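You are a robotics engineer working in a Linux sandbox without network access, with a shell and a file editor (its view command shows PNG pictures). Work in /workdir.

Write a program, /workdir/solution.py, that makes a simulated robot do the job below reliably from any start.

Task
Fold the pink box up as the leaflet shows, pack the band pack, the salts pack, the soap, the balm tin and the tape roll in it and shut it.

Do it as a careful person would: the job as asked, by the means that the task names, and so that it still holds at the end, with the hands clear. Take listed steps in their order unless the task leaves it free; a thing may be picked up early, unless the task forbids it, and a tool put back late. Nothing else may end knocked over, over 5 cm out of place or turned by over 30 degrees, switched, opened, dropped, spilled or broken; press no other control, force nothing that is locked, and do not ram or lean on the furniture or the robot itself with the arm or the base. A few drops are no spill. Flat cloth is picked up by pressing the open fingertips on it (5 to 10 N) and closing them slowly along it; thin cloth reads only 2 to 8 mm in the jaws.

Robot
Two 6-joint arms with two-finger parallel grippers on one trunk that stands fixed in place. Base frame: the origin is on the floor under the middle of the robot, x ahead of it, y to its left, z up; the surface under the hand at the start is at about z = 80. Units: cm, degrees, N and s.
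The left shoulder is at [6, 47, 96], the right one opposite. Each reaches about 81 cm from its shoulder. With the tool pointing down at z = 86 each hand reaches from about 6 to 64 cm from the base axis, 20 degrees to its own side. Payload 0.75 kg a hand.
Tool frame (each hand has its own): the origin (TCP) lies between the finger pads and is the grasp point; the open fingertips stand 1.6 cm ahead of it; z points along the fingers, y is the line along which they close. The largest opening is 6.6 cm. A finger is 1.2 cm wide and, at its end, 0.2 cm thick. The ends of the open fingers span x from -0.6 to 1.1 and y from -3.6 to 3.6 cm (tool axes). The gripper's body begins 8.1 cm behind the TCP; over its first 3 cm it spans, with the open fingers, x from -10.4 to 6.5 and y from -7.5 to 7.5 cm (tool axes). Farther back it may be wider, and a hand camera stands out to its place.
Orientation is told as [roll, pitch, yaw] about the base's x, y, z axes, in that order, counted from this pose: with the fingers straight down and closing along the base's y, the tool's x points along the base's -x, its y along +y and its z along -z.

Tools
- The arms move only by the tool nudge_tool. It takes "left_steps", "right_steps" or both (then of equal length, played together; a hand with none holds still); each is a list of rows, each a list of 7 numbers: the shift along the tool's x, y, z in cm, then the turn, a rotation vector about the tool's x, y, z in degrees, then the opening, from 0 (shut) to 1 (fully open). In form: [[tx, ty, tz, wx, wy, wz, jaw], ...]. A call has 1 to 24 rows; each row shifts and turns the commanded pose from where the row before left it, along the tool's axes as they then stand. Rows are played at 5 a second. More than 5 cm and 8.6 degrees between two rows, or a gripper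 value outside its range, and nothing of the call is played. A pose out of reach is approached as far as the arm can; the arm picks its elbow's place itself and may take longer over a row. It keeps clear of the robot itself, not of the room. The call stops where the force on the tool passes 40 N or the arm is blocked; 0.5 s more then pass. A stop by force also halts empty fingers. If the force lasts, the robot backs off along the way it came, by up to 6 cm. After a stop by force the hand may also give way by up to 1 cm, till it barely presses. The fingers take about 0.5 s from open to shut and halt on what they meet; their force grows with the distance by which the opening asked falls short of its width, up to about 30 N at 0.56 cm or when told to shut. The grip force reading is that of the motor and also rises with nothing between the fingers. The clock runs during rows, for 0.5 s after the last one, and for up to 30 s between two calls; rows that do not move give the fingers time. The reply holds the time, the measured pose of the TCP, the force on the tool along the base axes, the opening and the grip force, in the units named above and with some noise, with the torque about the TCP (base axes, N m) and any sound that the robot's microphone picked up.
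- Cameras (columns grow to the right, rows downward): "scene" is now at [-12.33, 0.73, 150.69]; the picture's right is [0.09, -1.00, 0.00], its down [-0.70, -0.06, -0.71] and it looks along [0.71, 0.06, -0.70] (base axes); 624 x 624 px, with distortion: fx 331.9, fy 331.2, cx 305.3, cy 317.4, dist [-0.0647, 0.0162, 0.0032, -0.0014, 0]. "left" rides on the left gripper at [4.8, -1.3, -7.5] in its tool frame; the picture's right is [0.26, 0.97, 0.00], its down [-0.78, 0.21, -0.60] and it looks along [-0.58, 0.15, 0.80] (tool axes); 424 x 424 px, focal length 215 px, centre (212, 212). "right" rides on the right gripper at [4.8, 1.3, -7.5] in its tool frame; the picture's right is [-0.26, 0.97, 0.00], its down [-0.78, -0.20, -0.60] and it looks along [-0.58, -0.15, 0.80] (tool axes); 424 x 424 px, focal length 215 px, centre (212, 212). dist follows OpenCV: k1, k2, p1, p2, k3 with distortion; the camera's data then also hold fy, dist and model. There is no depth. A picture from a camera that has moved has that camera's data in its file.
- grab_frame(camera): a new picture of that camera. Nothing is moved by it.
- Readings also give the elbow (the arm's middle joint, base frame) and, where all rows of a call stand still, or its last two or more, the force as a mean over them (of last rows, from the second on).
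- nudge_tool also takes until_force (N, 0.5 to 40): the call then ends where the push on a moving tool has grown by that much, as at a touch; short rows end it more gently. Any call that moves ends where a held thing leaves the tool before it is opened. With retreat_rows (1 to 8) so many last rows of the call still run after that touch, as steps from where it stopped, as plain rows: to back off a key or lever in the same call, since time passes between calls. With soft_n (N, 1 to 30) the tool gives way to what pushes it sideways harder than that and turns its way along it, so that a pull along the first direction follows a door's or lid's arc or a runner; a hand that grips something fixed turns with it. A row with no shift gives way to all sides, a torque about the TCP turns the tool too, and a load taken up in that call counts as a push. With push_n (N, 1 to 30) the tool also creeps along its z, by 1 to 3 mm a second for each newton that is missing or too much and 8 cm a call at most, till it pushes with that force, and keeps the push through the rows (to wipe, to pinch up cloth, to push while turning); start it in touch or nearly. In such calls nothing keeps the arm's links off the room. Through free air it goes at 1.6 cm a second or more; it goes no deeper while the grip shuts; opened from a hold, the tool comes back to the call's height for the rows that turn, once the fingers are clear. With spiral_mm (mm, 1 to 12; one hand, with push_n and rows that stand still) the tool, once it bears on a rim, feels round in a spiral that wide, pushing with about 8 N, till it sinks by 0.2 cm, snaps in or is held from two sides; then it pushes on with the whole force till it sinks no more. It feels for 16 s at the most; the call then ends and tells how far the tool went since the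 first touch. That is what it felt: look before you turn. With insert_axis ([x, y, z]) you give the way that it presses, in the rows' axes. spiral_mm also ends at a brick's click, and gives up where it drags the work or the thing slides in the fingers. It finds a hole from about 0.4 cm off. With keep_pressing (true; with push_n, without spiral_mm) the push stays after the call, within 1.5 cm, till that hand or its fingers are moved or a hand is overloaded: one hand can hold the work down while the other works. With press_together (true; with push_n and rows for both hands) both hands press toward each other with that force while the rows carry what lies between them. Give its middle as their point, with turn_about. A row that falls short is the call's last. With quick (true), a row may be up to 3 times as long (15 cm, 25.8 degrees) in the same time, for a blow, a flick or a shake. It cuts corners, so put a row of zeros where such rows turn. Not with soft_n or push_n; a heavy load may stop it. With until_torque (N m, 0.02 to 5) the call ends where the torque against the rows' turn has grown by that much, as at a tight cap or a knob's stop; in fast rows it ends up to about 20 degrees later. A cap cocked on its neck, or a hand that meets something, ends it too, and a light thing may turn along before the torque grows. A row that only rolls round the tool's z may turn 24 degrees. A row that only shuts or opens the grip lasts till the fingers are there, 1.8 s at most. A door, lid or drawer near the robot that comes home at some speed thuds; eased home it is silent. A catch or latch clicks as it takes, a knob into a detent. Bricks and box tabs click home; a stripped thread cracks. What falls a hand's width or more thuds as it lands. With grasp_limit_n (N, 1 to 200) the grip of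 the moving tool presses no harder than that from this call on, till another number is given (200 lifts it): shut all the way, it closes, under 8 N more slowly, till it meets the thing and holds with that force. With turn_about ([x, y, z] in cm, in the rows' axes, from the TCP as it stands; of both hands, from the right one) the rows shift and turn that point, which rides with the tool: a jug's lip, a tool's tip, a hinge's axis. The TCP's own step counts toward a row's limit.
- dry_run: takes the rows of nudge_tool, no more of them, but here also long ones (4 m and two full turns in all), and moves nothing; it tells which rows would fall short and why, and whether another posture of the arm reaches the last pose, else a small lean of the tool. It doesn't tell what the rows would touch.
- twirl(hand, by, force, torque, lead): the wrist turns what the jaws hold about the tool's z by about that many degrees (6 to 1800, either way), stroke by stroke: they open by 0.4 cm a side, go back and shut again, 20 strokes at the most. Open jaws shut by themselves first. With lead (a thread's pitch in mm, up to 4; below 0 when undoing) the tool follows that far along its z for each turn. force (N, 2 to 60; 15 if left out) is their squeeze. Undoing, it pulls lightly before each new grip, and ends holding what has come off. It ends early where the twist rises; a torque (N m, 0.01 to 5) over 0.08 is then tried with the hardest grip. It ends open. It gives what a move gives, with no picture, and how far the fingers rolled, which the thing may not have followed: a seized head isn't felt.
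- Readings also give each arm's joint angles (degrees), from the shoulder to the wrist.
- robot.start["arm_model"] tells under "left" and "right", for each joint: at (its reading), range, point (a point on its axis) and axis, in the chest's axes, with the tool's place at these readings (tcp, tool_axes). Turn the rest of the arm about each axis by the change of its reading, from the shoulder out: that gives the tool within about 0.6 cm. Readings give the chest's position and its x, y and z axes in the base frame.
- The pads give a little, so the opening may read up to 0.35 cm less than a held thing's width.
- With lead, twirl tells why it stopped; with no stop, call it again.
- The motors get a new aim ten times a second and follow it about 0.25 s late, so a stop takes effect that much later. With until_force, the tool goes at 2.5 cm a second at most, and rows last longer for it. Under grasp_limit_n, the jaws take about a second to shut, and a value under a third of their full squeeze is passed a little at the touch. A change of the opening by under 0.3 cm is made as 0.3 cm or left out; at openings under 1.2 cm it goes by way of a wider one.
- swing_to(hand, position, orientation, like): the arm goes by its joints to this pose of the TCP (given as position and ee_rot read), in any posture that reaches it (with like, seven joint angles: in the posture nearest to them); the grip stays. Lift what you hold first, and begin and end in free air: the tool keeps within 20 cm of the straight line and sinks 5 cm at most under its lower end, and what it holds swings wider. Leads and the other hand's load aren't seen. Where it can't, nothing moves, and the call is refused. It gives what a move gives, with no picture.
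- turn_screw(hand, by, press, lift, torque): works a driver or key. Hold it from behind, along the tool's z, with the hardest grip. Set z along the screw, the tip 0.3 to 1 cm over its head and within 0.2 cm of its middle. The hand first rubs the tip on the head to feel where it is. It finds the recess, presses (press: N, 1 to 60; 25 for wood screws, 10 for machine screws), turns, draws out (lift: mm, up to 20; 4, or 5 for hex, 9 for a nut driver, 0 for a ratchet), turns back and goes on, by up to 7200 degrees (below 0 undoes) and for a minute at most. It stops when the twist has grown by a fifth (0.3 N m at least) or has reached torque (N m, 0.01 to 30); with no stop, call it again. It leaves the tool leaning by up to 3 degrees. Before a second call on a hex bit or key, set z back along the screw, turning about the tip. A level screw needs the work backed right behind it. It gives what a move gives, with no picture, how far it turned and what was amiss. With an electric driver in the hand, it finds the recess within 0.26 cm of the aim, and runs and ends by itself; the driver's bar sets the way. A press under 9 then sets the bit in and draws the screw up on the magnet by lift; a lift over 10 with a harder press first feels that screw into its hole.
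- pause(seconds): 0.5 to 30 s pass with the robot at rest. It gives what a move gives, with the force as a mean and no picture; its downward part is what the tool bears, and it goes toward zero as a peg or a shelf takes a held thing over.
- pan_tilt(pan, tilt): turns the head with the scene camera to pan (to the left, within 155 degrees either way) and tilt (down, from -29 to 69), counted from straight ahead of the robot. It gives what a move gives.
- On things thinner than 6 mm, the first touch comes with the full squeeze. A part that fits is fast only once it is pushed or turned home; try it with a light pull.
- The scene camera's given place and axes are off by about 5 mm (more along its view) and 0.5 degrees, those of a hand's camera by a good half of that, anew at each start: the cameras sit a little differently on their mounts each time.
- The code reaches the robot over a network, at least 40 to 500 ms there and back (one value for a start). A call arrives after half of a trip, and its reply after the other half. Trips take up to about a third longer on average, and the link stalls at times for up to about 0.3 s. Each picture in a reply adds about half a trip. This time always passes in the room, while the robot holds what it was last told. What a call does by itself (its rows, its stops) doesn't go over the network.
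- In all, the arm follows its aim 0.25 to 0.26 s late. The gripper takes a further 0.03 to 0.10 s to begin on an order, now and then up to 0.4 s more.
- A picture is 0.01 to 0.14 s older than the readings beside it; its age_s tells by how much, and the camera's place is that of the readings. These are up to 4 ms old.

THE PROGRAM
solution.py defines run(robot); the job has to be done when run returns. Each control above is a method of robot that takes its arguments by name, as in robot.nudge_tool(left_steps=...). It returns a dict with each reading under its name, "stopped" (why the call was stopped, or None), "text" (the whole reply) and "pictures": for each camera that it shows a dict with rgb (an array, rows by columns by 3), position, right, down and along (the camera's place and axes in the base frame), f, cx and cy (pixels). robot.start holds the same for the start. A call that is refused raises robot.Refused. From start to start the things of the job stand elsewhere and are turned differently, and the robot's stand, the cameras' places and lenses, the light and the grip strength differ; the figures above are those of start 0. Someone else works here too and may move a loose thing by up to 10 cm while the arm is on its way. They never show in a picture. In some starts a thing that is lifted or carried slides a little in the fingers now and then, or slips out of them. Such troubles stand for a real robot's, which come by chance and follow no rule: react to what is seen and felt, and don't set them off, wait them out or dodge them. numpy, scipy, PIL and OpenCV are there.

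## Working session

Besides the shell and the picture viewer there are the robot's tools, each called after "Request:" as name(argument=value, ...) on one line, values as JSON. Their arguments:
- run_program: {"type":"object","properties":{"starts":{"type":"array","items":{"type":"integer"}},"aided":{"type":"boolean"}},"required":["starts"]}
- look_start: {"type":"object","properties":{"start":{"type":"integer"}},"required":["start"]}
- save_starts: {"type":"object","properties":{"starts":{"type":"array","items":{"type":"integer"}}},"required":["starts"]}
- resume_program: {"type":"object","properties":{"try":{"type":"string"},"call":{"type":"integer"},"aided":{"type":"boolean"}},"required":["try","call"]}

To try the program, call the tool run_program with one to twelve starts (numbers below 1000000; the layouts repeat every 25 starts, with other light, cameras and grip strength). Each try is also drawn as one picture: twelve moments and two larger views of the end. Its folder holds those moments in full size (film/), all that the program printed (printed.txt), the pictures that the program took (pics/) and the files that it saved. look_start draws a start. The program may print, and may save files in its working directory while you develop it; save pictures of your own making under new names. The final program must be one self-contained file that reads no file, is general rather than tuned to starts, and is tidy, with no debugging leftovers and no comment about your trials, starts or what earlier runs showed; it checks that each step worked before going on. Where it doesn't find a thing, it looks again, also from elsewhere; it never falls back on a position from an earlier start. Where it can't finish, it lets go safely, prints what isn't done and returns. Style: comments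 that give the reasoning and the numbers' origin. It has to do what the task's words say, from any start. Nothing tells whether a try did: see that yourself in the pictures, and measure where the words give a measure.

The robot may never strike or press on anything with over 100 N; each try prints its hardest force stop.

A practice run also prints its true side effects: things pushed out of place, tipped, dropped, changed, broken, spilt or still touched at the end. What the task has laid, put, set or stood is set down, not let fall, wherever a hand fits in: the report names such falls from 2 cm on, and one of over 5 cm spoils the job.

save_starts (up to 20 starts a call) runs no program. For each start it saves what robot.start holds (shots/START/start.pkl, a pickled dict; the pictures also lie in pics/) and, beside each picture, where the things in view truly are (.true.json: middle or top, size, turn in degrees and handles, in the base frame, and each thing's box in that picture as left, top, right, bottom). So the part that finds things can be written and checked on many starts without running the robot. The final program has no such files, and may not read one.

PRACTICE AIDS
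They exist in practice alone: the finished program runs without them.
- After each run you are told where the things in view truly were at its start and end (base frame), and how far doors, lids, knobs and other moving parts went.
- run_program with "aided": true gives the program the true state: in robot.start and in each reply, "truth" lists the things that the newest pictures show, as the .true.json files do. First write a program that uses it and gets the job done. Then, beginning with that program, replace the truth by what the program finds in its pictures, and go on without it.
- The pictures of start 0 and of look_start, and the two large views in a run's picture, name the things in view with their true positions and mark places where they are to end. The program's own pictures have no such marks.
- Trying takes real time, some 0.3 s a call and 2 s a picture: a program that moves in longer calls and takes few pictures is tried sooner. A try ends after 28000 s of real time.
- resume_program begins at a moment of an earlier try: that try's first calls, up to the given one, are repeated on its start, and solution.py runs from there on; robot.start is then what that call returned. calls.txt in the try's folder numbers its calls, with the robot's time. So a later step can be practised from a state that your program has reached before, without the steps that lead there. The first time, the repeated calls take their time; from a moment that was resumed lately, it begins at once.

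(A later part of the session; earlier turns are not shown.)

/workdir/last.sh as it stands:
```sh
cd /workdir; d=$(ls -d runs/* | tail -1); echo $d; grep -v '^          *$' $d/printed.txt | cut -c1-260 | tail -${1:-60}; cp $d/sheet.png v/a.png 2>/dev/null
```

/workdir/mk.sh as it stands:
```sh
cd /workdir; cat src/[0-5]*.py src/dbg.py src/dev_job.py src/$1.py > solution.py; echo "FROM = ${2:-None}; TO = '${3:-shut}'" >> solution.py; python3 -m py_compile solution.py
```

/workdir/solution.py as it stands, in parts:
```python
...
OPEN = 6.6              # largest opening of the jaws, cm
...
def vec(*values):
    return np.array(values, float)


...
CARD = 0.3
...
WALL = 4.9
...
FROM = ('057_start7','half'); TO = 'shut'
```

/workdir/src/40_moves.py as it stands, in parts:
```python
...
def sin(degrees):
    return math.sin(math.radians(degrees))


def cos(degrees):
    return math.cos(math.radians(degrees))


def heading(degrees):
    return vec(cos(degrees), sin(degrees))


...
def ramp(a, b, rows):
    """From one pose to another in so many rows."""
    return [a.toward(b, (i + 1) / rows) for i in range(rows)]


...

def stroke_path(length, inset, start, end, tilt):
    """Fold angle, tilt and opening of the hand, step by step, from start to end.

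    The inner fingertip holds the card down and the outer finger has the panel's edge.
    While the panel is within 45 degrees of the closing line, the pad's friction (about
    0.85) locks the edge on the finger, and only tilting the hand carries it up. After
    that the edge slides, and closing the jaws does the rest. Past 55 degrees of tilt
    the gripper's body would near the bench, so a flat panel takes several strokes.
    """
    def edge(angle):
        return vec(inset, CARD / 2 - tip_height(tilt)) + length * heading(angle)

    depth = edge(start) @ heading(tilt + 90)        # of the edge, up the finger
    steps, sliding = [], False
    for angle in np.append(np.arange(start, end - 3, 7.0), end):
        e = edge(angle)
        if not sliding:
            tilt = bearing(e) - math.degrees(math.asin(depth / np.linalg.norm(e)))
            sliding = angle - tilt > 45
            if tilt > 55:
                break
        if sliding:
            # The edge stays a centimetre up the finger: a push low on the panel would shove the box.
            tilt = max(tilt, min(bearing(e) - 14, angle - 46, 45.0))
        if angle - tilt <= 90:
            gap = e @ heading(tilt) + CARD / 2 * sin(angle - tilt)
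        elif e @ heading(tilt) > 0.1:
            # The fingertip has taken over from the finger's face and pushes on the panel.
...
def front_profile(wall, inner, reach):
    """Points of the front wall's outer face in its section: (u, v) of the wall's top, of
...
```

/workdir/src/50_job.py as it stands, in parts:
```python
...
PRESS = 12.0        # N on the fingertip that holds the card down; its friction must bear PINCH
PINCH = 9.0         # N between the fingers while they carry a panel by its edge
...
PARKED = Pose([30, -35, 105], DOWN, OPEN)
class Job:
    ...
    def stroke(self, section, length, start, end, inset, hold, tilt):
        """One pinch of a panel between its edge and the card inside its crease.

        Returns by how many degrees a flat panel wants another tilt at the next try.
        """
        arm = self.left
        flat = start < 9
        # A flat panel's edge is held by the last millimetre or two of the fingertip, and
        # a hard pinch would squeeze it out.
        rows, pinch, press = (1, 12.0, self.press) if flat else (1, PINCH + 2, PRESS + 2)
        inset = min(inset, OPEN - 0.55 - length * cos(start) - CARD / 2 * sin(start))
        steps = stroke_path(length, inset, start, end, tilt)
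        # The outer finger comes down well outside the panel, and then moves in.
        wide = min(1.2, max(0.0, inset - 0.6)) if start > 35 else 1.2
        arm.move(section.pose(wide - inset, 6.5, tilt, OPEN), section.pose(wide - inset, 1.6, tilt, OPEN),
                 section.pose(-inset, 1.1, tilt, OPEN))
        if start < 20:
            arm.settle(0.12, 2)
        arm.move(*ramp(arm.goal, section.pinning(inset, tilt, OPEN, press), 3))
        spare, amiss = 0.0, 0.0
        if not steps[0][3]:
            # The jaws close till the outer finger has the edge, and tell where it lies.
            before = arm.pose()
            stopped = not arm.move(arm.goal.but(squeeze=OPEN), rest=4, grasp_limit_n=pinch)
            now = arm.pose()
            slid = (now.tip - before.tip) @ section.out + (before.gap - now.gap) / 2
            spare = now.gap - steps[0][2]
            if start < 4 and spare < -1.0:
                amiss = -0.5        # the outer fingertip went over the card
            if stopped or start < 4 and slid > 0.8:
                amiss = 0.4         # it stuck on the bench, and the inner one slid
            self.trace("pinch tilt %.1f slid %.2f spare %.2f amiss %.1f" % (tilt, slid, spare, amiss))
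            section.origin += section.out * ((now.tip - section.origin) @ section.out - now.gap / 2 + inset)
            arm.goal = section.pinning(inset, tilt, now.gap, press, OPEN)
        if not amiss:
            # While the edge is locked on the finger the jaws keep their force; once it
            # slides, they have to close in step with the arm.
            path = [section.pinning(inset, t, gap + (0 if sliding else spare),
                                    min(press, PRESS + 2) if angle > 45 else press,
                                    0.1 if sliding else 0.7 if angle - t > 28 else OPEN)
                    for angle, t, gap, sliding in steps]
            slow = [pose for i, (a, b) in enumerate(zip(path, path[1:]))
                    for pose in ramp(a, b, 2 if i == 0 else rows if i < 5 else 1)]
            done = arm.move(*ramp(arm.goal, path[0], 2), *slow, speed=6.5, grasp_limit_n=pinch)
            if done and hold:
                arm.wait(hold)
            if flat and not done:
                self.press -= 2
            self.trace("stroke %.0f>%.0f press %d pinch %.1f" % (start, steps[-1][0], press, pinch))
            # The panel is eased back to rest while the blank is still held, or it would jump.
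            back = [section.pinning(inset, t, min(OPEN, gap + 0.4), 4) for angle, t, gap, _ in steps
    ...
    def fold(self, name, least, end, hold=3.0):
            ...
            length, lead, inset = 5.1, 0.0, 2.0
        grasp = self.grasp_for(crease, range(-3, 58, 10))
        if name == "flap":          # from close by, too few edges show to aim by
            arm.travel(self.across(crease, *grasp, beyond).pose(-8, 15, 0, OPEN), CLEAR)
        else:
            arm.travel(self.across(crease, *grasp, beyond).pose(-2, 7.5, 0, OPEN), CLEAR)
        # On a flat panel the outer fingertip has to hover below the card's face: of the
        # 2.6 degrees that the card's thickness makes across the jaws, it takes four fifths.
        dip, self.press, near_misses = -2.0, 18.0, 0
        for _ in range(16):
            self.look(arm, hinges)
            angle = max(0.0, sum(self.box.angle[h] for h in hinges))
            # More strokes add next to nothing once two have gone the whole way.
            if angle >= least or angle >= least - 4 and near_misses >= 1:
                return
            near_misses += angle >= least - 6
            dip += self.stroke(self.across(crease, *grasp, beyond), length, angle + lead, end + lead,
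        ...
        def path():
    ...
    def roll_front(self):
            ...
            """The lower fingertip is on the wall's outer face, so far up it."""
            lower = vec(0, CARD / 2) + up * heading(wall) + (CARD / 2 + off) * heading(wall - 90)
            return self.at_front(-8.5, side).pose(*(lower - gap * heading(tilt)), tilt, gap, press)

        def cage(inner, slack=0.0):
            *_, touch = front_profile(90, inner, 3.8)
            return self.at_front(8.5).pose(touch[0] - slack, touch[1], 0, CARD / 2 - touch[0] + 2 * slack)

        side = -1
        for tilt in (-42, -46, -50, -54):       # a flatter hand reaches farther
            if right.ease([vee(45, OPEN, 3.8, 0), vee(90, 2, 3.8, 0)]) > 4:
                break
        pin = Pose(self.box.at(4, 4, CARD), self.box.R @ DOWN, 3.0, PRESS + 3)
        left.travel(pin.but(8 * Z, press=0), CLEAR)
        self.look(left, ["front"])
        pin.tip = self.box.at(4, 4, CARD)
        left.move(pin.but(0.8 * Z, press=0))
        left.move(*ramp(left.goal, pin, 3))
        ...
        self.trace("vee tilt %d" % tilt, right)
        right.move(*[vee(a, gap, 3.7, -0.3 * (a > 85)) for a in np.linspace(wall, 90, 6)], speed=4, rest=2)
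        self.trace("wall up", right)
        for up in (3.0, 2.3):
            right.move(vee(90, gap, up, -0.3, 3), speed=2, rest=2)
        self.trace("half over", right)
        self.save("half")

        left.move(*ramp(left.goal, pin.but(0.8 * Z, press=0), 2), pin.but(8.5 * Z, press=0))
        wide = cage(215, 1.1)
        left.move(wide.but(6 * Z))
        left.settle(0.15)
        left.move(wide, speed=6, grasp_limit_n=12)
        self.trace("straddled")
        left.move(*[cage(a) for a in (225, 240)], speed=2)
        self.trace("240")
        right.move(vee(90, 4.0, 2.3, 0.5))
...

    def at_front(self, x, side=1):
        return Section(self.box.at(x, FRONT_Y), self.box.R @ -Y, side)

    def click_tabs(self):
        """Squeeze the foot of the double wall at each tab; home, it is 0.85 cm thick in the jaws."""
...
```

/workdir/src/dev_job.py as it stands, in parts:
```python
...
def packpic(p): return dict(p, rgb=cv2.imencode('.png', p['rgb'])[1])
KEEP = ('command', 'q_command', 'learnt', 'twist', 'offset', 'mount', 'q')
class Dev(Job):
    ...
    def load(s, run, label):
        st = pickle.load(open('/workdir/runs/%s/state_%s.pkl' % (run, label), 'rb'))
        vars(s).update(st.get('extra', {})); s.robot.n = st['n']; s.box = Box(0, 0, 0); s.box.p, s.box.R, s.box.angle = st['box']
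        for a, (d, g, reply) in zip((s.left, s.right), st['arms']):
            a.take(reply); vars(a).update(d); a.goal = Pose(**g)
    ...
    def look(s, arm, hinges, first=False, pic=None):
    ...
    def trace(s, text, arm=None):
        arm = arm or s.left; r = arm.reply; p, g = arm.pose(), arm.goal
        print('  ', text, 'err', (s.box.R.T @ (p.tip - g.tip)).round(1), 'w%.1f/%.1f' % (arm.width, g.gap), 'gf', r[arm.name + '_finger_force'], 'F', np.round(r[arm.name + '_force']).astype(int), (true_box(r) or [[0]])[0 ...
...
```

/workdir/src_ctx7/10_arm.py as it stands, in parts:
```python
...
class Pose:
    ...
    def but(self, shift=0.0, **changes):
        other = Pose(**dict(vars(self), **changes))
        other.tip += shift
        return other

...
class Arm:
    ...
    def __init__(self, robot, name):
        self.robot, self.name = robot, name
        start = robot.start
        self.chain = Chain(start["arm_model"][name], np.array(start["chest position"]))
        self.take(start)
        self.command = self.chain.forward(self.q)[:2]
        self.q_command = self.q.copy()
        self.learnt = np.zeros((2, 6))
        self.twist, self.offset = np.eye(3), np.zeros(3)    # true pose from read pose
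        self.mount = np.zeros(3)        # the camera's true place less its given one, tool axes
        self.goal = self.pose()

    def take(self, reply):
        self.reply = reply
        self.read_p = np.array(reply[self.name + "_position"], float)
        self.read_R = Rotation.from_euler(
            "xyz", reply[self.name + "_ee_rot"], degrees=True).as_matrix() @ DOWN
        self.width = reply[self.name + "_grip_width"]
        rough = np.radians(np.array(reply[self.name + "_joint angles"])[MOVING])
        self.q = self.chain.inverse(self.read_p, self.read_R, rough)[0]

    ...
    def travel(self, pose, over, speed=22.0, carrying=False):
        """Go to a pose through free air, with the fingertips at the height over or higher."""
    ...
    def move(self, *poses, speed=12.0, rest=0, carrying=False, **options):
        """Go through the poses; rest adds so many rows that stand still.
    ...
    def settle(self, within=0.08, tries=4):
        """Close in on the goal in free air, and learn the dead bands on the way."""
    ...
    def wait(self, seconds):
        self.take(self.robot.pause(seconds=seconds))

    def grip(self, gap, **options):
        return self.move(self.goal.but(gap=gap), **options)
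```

```bash
cd /workdir
python3 - <<'E'
s=open('src/40_moves.py').read()
s=s.replace("def stroke_path(length, inset, start, end, tilt):","def stroke_path(length, inset, start, end, tilt, steepest):")
s=s.replace("if tilt > 55:","if tilt > steepest:").replace("Past 55 degrees of tilt\n    the gripper's body","Past the steepest tilt\n    the gripper's body")
open('src/40_moves.py','w').write(s)
s=open('src/10_arm.py').read()
s=s.replace("""        self.take(start)
""","""        self.clicks = 0
        self.take(start)
""").replace("""        self.reply = reply
""","""        self.reply = reply
        self.clicks += " ".join(re.findall(r"heard: (.*)", reply["text"])).count("click")
""")
open('src/10_arm.py','w').write(s)
s=open('src/50_job.py').read()
s=s.replace("""        rows, pinch, press = (1, 12.0, self.press) if flat else (1, PINCH + 2, PRESS + 2)
""","""        pinch, press = 7.0 if start < 25 else 11.0, self.press if flat else PRESS + 2
""")
s=s.replace("steps = stroke_path(length, inset, start, end, tilt)","steps = stroke_path(length, inset, start, end, tilt, 44 if flat else 53)")
s=s.replace("if start > 35 else 1.2","if start > 35 else 2.0")
s=s.replace("rest=4, grasp_limit_n=pinch)\n            now","rest=4, grasp_limit_n=12)\n            now")
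s=s.replace("now.gap, press, OPEN)","now.gap, press, 1.5)").replace("if angle - t > 28 else OPEN)","if angle - t > 28 else 1.5)")
s=s.replace("ramp(a, b, 2 if i == 0 else rows if i < 5 else 1)","ramp(a, b, 2 if i == 0 else 1)")
s=s.replace("dip, self.press, near_misses = -2.0, 18.0, 0","dip, self.press, near_misses = -2.5, 17.0, 0")
a=s.index("        def cage(inner, slack=0.0):"); b=s.index("        side = -1\n")
s=s[:a]+s[b:]
a=s.index("        left.move(*ramp(left.goal, pin.but(0.8 * Z, press=0), 2)"); b=s.index("    def at_front")
s=s[:a].rstrip()+'''
        self.roll_inner()

    def roll_inner(self):
        """Swing the inner wall down between the jaws, with the outer finger at the wall's top."""
        left, right = self.left, self.right

        def cage(touch, tilt, slack=0.0, press=0.0, squeeze=0.0):
            gap = (vec(CARD / 2, WALL + CARD / 2) - touch) @ heading(tilt) + slack
            return self.at_front(8.5).pose(*touch, tilt, gap, press, squeeze)

        def on_face(inner):
            return front_profile(90, inner, 3.9)[2]

        pin = left.goal
        left.move(*ramp(pin, pin.but(0.8 * Z, press=0), 2), pin.but(8.5 * Z, press=0))
        wide = cage(on_face(200), 4, 1.1)
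        left.move(wide.but(3.5 * Z))
        left.settle(0.15)
        left.move(wide, speed=6, grasp_limit_n=200)
        self.trace("straddled")
        # From 247 degrees on the tabs scrape over the floor and have to lift the wall's top.
        # That takes a push at the very edge, slanting upward, and some seconds.
        left.move(cage(on_face(212), 7, 0.4), cage(on_face(225), 10), cage(on_face(236), 12),
                  cage(vec(-3.0, 0.4), 14, press=3), speed=2, rest=2)
        self.trace("240")
        right.move(right.goal.but(self.box.R @ -Y * 0.5, press=0, gap=4.0))
        right.move(right.goal.but(-8 * right.goal.R[:, 2]))
        for tilt in (14, 22, -10):
            pose = cage(vec(-0.8, 0.5), tilt, squeeze=0.7)
            left.move(pose.but(gap=max(pose.gap, 0.9)), rest=4)
            for _ in range(4):
                self.trace("squeezed %d" % tilt)
                if left.width > left.goal.gap + 0.1:
                    left.wait(2.5)
            if left.width < left.goal.gap + 0.1:
                break
        left.move(cage(vec(-0.8, 0.9), 0, squeeze=0.9), speed=3, rest=8)
        self.trace("upright")
        left.move(left.goal.but(gap=3.5, squeeze=0), rest=2)
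        left.move(left.goal.but(7 * Z))
        left.grip(OPEN)
        right.travel(PARKED, 100)
        self.look(left, ["front", "top", "inner"])

'''+s[b:]
open('src/50_job.py','w').write(s)
E
cat > src/x16.py <<'E'
def script(J):
    J.load(*FROM)
    J.roll_inner()
    if J.box.angle['front'] > 80: print(J.click_tabs())
E
sed -i "s/KEEP = ('command'/KEEP = ('clicks', 'command'/" src/dev_job.py
sh mk.sh x16 "('057_start3','half')"; python3 - <<'E'
import sys; sys.path.insert(0,'/workdir')
from solution import *
for st,tilt,mx in ((0,-2.5,44),(10,0,53),(15,1,53),(18,1,53),(21,1,53),(24,1,53),(28,1,53)):
    L=4.92; inset=min(5.1, OPEN-.55-L*cos(st)-.15*sin(st)); p=stroke_path(L,inset,st,150,tilt,mx); print(st, round(inset,1), np.round(p[-1],1))
E
```

```text
0 1.1 [56.  43.5  5.4  0. ]
10 1.2 [73.  51.9  5.1  0. ]
15 1.3 [78.  52.1  5.   0. ]
18 1.3 [81.  51.3  4.9  0. ]
21 1.4 [84.  50.3  4.8  0. ]
24 1.5 [87.  49.1  4.7  0. ]
28 1.6 [140.   52.8   1.1   1. ]
```

Request:
resume_program(try="057_start3", call=310, aided=true)

```text
start 3: the program ran to its end; ended at 658 s after 34 calls; force stops 4, the hardest at 49 N; side effects: none; picture: runs/065_start3/film.png
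truly, at the start (base frame, cm): pink box middle [44.5, 36.3, 80.1], turned -7.0 degrees; band pack middle [48.5, 5.6, 81.5], turned -87.0 degrees; pink box inside top [44.6, 36.5, 80.3], turned -7.0 degrees; salts pack middle [41.1, 5.8, 81.6], turned -94.0 degrees; soap middle [33.8, 5.7, 81.3], turned -88.0 degrees; balm tin middle [45.0, -4.2, 81.3], turned -90.0 degrees; tape roll middle [36.5, -4.2, 81.6], turned -90.0 degrees; dark goods tray middle [41.0, 1.0, 80.5], turned -90.0 degrees; pink box left front ear middle [29.7, 27.4, 80.1], turned to -0.0 degrees (shut 90.0, open 0.0); pink box front wall middle [43.2, 25.8, 80.1], turned to -0.0 degrees (shut 90.0, open 0.0); pink box left side middle [31.0, 38.1, 80.1], turned to 0.0 degrees (shut 90.0, open 0.0); pink box wall top middle [42.8, 23.0, 80.1], turned to -0.0 degrees (shut 90.0, open 0.0); add key middle [58.1, -0.5, 85.9], slid to -0.0 (shut 0.0, open 0.2); start key middle [58.1, -4.5, 85.9], slid to -0.0 (shut 0.0, open 0.2); pink box inner wall middle [42.4, 20.3, 80.1], turned to -0.0 degrees (shut 90.0, open 0.0); clear key middle [58.1, -8.5, 85.9], slid to -0.0 (shut 0.0, open 0.2)
truly, at the end (base frame, cm): pink box middle [40.0, 26.6, 80.2], turned 3.0 degrees; band pack middle [48.5, 5.6, 81.5], turned -87.0 degrees; pink box inside top [40.0, 26.8, 80.3], turned 3.0 degrees; salts pack middle [41.1, 5.8, 81.6], turned -94.0 degrees; soap middle [33.8, 5.7, 81.3], turned -88.0 degrees; balm tin middle [45.0, -4.2, 81.3], turned -90.0 degrees; tape roll middle [36.5, -4.2, 81.6], turned -90.0 degrees; pink box inner wall middle [40.4, 16.9, 86.1], turned to 76.3 degrees (shut 90.0, open 0.0); pink box wall top middle [40.5, 15.2, 84.3], turned to 11.4 degrees (shut 90.0, open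 0.0); pink box right side middle [51.2, 27.2, 82.6], turned to 88.9 degrees (shut 90.0, open 0.0); pink box front wall middle [40.4, 16.9, 82.1], turned to 50.9 degrees (shut 90.0, open 0.0); pink box left front ear middle [32.1, 18.2, 82.7], turned to 85.9 degrees (shut 90.0, open 0.0); pink box right back ear middle [48.1, 35.7, 82.6], turned to 72.1 degrees (shut 90.0, open 0.0); dark goods tray middle [41.0, 1.0, 80.5], turned -90.0 degrees; pink box left side middle [28.8, 26.1, 82.6], turned to 88.3 degrees (shut 90.0, open 0.0); pink box back wall middle [39.5, 37.2, 80.2], turned to -0.0 degrees (shut 90.0, open 0.0)
truly, parts that move: pink box left front ear turns from 90 (shut) to 0 (open) degrees: -0 at the start, -39.6 to 119.2 on the way, 85.9 at the end; pink box front wall turns from 90 (shut) to 0 (open) degrees: -0 at the start, -0.2 to 91 on the way, 50.9 at the end; pink box left side turns from 90 (shut) to 0 (open) degrees: 0 at the start, 0 to 149.4 on the way, 88.3 at the end; pink box wall top turns from 90 (shut) to 0 (open) degrees: -0 at the start, -0.1 to 25.5 on the way, 11.4 at the end; add key slides from 0 (shut) to 2 (open) mm: -0 at the start, -0 to -0 on the way, -0 at the end; start key slides from 0 (shut) to 2 (open) mm: -0 at the start, -0 to -0 on the way, -0 at the end; pink box inner wall turns from 90 (shut) to 0 (open) degrees: -0 at the start, -0.1 to 133 on the way, 76.3 at the end; clear key slides from 0 (shut) to 2 (open) mm: -0 at the start, -0 to -0 on the way, -0 at the end
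```

```bash
cd /workdir && sh last.sh 30
```

```text
runs/065_start3
   STOP 311 stopped in row 3 (right hand): the held thing left the tool; the commanded pose is now the measured one
   straddled err [-0.   0.1 -0.3] w5.5/5.6 gf 0.0 F [ 2 -1  4] [39.7, 27.5] frontE-=89 inner=114 top=19 front=84
   240 err [0.1 0.  0.2] w4.2/4.2 gf 0.0 F [ 1 -1 12] [39.6, 27.6] frontE-=89 side+=89 top=18 front=85 inner=116
   squeezed 14 err [0.2 0.2 0.2] w4.1/2.0 gf 26.6 F [-11   9   8] [39.8, 26.7] side+=88 front=84 inner=116 frontE-=89
   squeezed 14 err [0.2 0.2 0.2] w4.1/2.0 gf 26.6 F [-11   9   7] [39.8, 26.7] side+=88 front=84 inner=116 frontE-=89
   squeezed 14 err [0.2 0.2 0.2] w4.1/2.0 gf 26.8 F [-10   7   6] [39.8, 26.6] side+=88 front=84 inner=116 frontE-=89
   squeezed 14 err [0.2 0.2 0.2] w4.1/2.0 gf 26.5 F [-10   8   7] [39.8, 26.6] side+=88 front=84 inner=116 frontE-=89
   squeezed 22 err [0.4 0.3 0.8] w4.2/2.6 gf 29.5 F [ 9 -2  6] [39.9, 26.5] side+=87 front=88 inner=115 frontE-=90 back=2
   squeezed 22 err [0.5 0.3 0.9] w4.2/2.6 gf 29.1 F [ 8 -3  3] [40.0, 26.4] side+=87 front=88 inner=115 frontE-=90 back=3
   squeezed 22 err [0.5 0.3 0.9] w4.2/2.6 gf 29.4 F [ 8 -1  2] [40.0, 26.4] side+=87 front=88 inner=115 frontE-=90 back=3
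   squeezed 22 err [0.5 0.3 0.9] w4.2/2.6 gf 29.6 F [ 7 -1  2] [40.0, 26.4] side+=87 front=88 inner=115 frontE-=90 back=3
   squeezed -10 err [ 0.1 -0.3  0.3] w3.7/0.9 gf 30.9 F [-10   7   5] [39.6, 26.0] side+=87 front=85 inner=121 top=6 frontE-=89 back=-4
   squeezed -10 err [ 0.1 -0.3  0.3] w3.7/0.9 gf 29.6 F [-10   8   4] [39.6, 26.0] side+=88 front=85 inner=122 top=6 frontE-=89 back=-4
   squeezed -10 err [ 0.1 -0.3  0.3] w3.7/0.9 gf 29.2 F [-10   8   4] [39.6, 26.0] side+=88 front=85 inner=122 top=6 frontE-=89 back=-4
   squeezed -10 err [ 0.1 -0.3  0.3] w3.7/0.9 gf 29.0 F [-9  8  5] [39.6, 26.0] side+=88 front=84 inner=122 top=6 frontE-=89 back=-4
   upright err [0.1 0.  0.1] w3.6/1.0 gf 27.9 F [13 -8 -4] [39.6, 26.0] side+=89 front=84 inner=123 top=6 frontE-=89
look 344 q0.77 33 tw [-0.1 -0.2  2. ] box [40.  26.6] 3.0 ([40.0, 26.6], 3.0) front=51 top=11 inner=76
```

```bash
cd /workdir && python3 - <<'E'
s=open('src/50_job.py').read()
s=s.replace("""        def on_face(inner):
            return front_profile(90, inner, 3.9)[2]
""","""        def on_face(inner, reach):
            return front_profile(90, inner, reach)[2]
""")
s=s.replace("cage(on_face(200), 4, 1.1)","cage(on_face(200, 2.9), 4, 1.3)")
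s=s.replace("""cage(on_face(212), 7, 0.4), cage(on_face(225), 10), cage(on_face(236), 12),
                  cage(vec(-3.0, 0.4), 14, press=3)""","""cage(on_face(214, 3.0), 6, 0.5), cage(on_face(230, 3.1), 9), cage(on_face(244, 3.3), 12),
                  cage(vec(-2.8, 0.4), 14, press=3)""")
open('src/50_job.py','w').write(s)
E
sh mk.sh x16 "('057_start3','half')"
```

```text
(no output)
```

Request:
resume_program(try="057_start3", call=310, aided=true)

```text
start 3: the program ran to its end; ended at 658 s after 34 calls; force stops 0; side effects: none; picture: runs/066_start3/film.png
truly, at the start (base frame, cm): pink box middle [44.5, 36.3, 80.1], turned -7.0 degrees; band pack middle [48.5, 5.6, 81.5], turned -87.0 degrees; pink box inside top [44.6, 36.5, 80.3], turned -7.0 degrees; salts pack middle [41.1, 5.8, 81.6], turned -94.0 degrees; soap middle [33.8, 5.7, 81.3], turned -88.0 degrees; balm tin middle [45.0, -4.2, 81.3], turned -90.0 degrees; tape roll middle [36.5, -4.2, 81.6], turned -90.0 degrees; dark goods tray middle [41.0, 1.0, 80.5], turned -90.0 degrees; pink box left front ear middle [29.7, 27.4, 80.1], turned to -0.0 degrees (shut 90.0, open 0.0); pink box front wall middle [43.2, 25.8, 80.1], turned to -0.0 degrees (shut 90.0, open 0.0); pink box left side middle [31.0, 38.1, 80.1], turned to 0.0 degrees (shut 90.0, open 0.0); pink box wall top middle [42.8, 23.0, 80.1], turned to -0.0 degrees (shut 90.0, open 0.0); add key middle [58.1, -0.5, 85.9], slid to -0.0 (shut 0.0, open 0.2); start key middle [58.1, -4.5, 85.9], slid to -0.0 (shut 0.0, open 0.2); pink box inner wall middle [42.4, 20.3, 80.1], turned to -0.0 degrees (shut 90.0, open 0.0); clear key middle [58.1, -8.5, 85.9], slid to -0.0 (shut 0.0, open 0.2)
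truly, at the end (base frame, cm): pink box middle [40.0, 28.1, 80.2], turned 4.0 degrees; band pack middle [48.5, 5.6, 81.5], turned -87.0 degrees; pink box inside top [39.9, 28.3, 80.3], turned 4.0 degrees; salts pack middle [41.1, 5.8, 81.6], turned -94.0 degrees; soap middle [33.8, 5.7, 81.3], turned -88.0 degrees; balm tin middle [45.0, -4.2, 81.3], turned -90.0 degrees; tape roll middle [36.5, -4.2, 81.6], turned -90.0 degrees; pink box inner wall middle [40.6, 18.2, 86.2], turned to 75.4 degrees (shut 90.0, open 0.0); pink box wall top middle [40.7, 16.7, 84.2], turned to 9.2 degrees (shut 90.0, open 0.0); pink box front wall middle [40.6, 18.4, 82.1], turned to 50.4 degrees (shut 90.0, open 0.0); pink box right side middle [51.2, 28.9, 82.6], turned to 86.6 degrees (shut 90.0, open 0.0); pink box left front ear middle [32.2, 19.5, 82.7], turned to 85.7 degrees (shut 90.0, open 0.0); pink box right back ear middle [48.0, 37.3, 82.8], turned to 72.2 degrees (shut 90.0, open 0.0); dark goods tray middle [41.0, 1.0, 80.5], turned -90.0 degrees; pink box left side middle [28.8, 27.4, 82.6], turned to 88.2 degrees (shut 90.0, open 0.0); add key middle [58.1, -0.5, 85.9], slid to -0.0 (shut 0.0, open 0.2)
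truly, parts that move: pink box left front ear turns from 90 (shut) to 0 (open) degrees: -0 at the start, -0 to 85.7 on the way, 85.7 at the end; pink box front wall turns from 90 (shut) to 0 (open) degrees: -0 at the start, -0 to 90.5 on the way, 50.4 at the end; pink box left side turns from 90 (shut) to 0 (open) degrees: 0 at the start, 0 to 89.9 on the way, 88.2 at the end; pink box wall top turns from 90 (shut) to 0 (open) degrees: -0 at the start, -0 to 20.9 on the way, 9.2 at the end; add key slides from 0 (shut) to 2 (open) mm: -0 at the start, -0 to -0 on the way, -0 at the end; start key slides from 0 (shut) to 2 (open) mm: -0 at the start, -0 to -0 on the way, -0 at the end; pink box inner wall turns from 90 (shut) to 0 (open) degrees: -0 at the start, -0 to 131.1 on the way, 75.4 at the end; clear key slides from 0 (shut) to 2 (open) mm: -0 at the start, -0 to -0 on the way, -0 at the end
```

```bash
cd /workdir && sh last.sh 30 | uniq -w 16
```

```text
runs/066_start3
   straddled err [-0.2 -0.1 -0.3] w4.8/4.8 gf 0.1 F [ 2 -2  4] [39.7, 27.4] top=19 inner=115 front=88
   STOP 318 stopped in row 7 (right hand): the held thing left the tool; the commanded pose is now the measured one
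   240 err [-0.2 -0.1 -0. ] w4.0/4.0 gf 1.9 F [ 4 -3 16] [39.7, 27.2] inner=123 front=87 top=20
   squeezed 14 err [ 0.  -0.   0.1] w3.8/2.0 gf 30.1 F [-10   6   3] [40.0, 26.3] front=87 inner=126
   squeezed 22 err [0.4 0.2 1.3] w3.9/2.6 gf 30.7 F [ 9 -2  8] [40.1, 26.1] front=89 inner=126 top=10 back=5
   squeezed -10 err [ 0.1 -0.5  0.5] w3.5/0.9 gf 29.1 F [-10   6   4] [39.9, 25.9] front=86 inner=127 top=6
   upright err [-0.  -0.2  0.1] w3.3/1.0 gf 29.1 F [12 -8 -6] [39.7, 25.9] front=87 inner=130 top=7
look 344 q0.74 26 tw [-0.1 -0.1  1.9] box [40.  28.1] 4.0 ([40.0, 28.1], 4.0) front=50 top=9 inner=75
```

```bash
cd /workdir && sed -i 's/cage(on_face(200, 2.9), 4, 1.3)/cage(on_face(200, 3.3), 4, 1.2)/; s/cage(on_face(214, 3.0), 6, 0.5), cage(on_face(230, 3.1), 9), cage(on_face(244, 3.3), 12)/cage(on_face(214, 3.4), 6, 0.5), cage(on_face(230, 3.5), 9), cage(on_face(243, 3.6), 12)/' src/50_job.py && sh mk.sh x14
```

```text
(no output)
```

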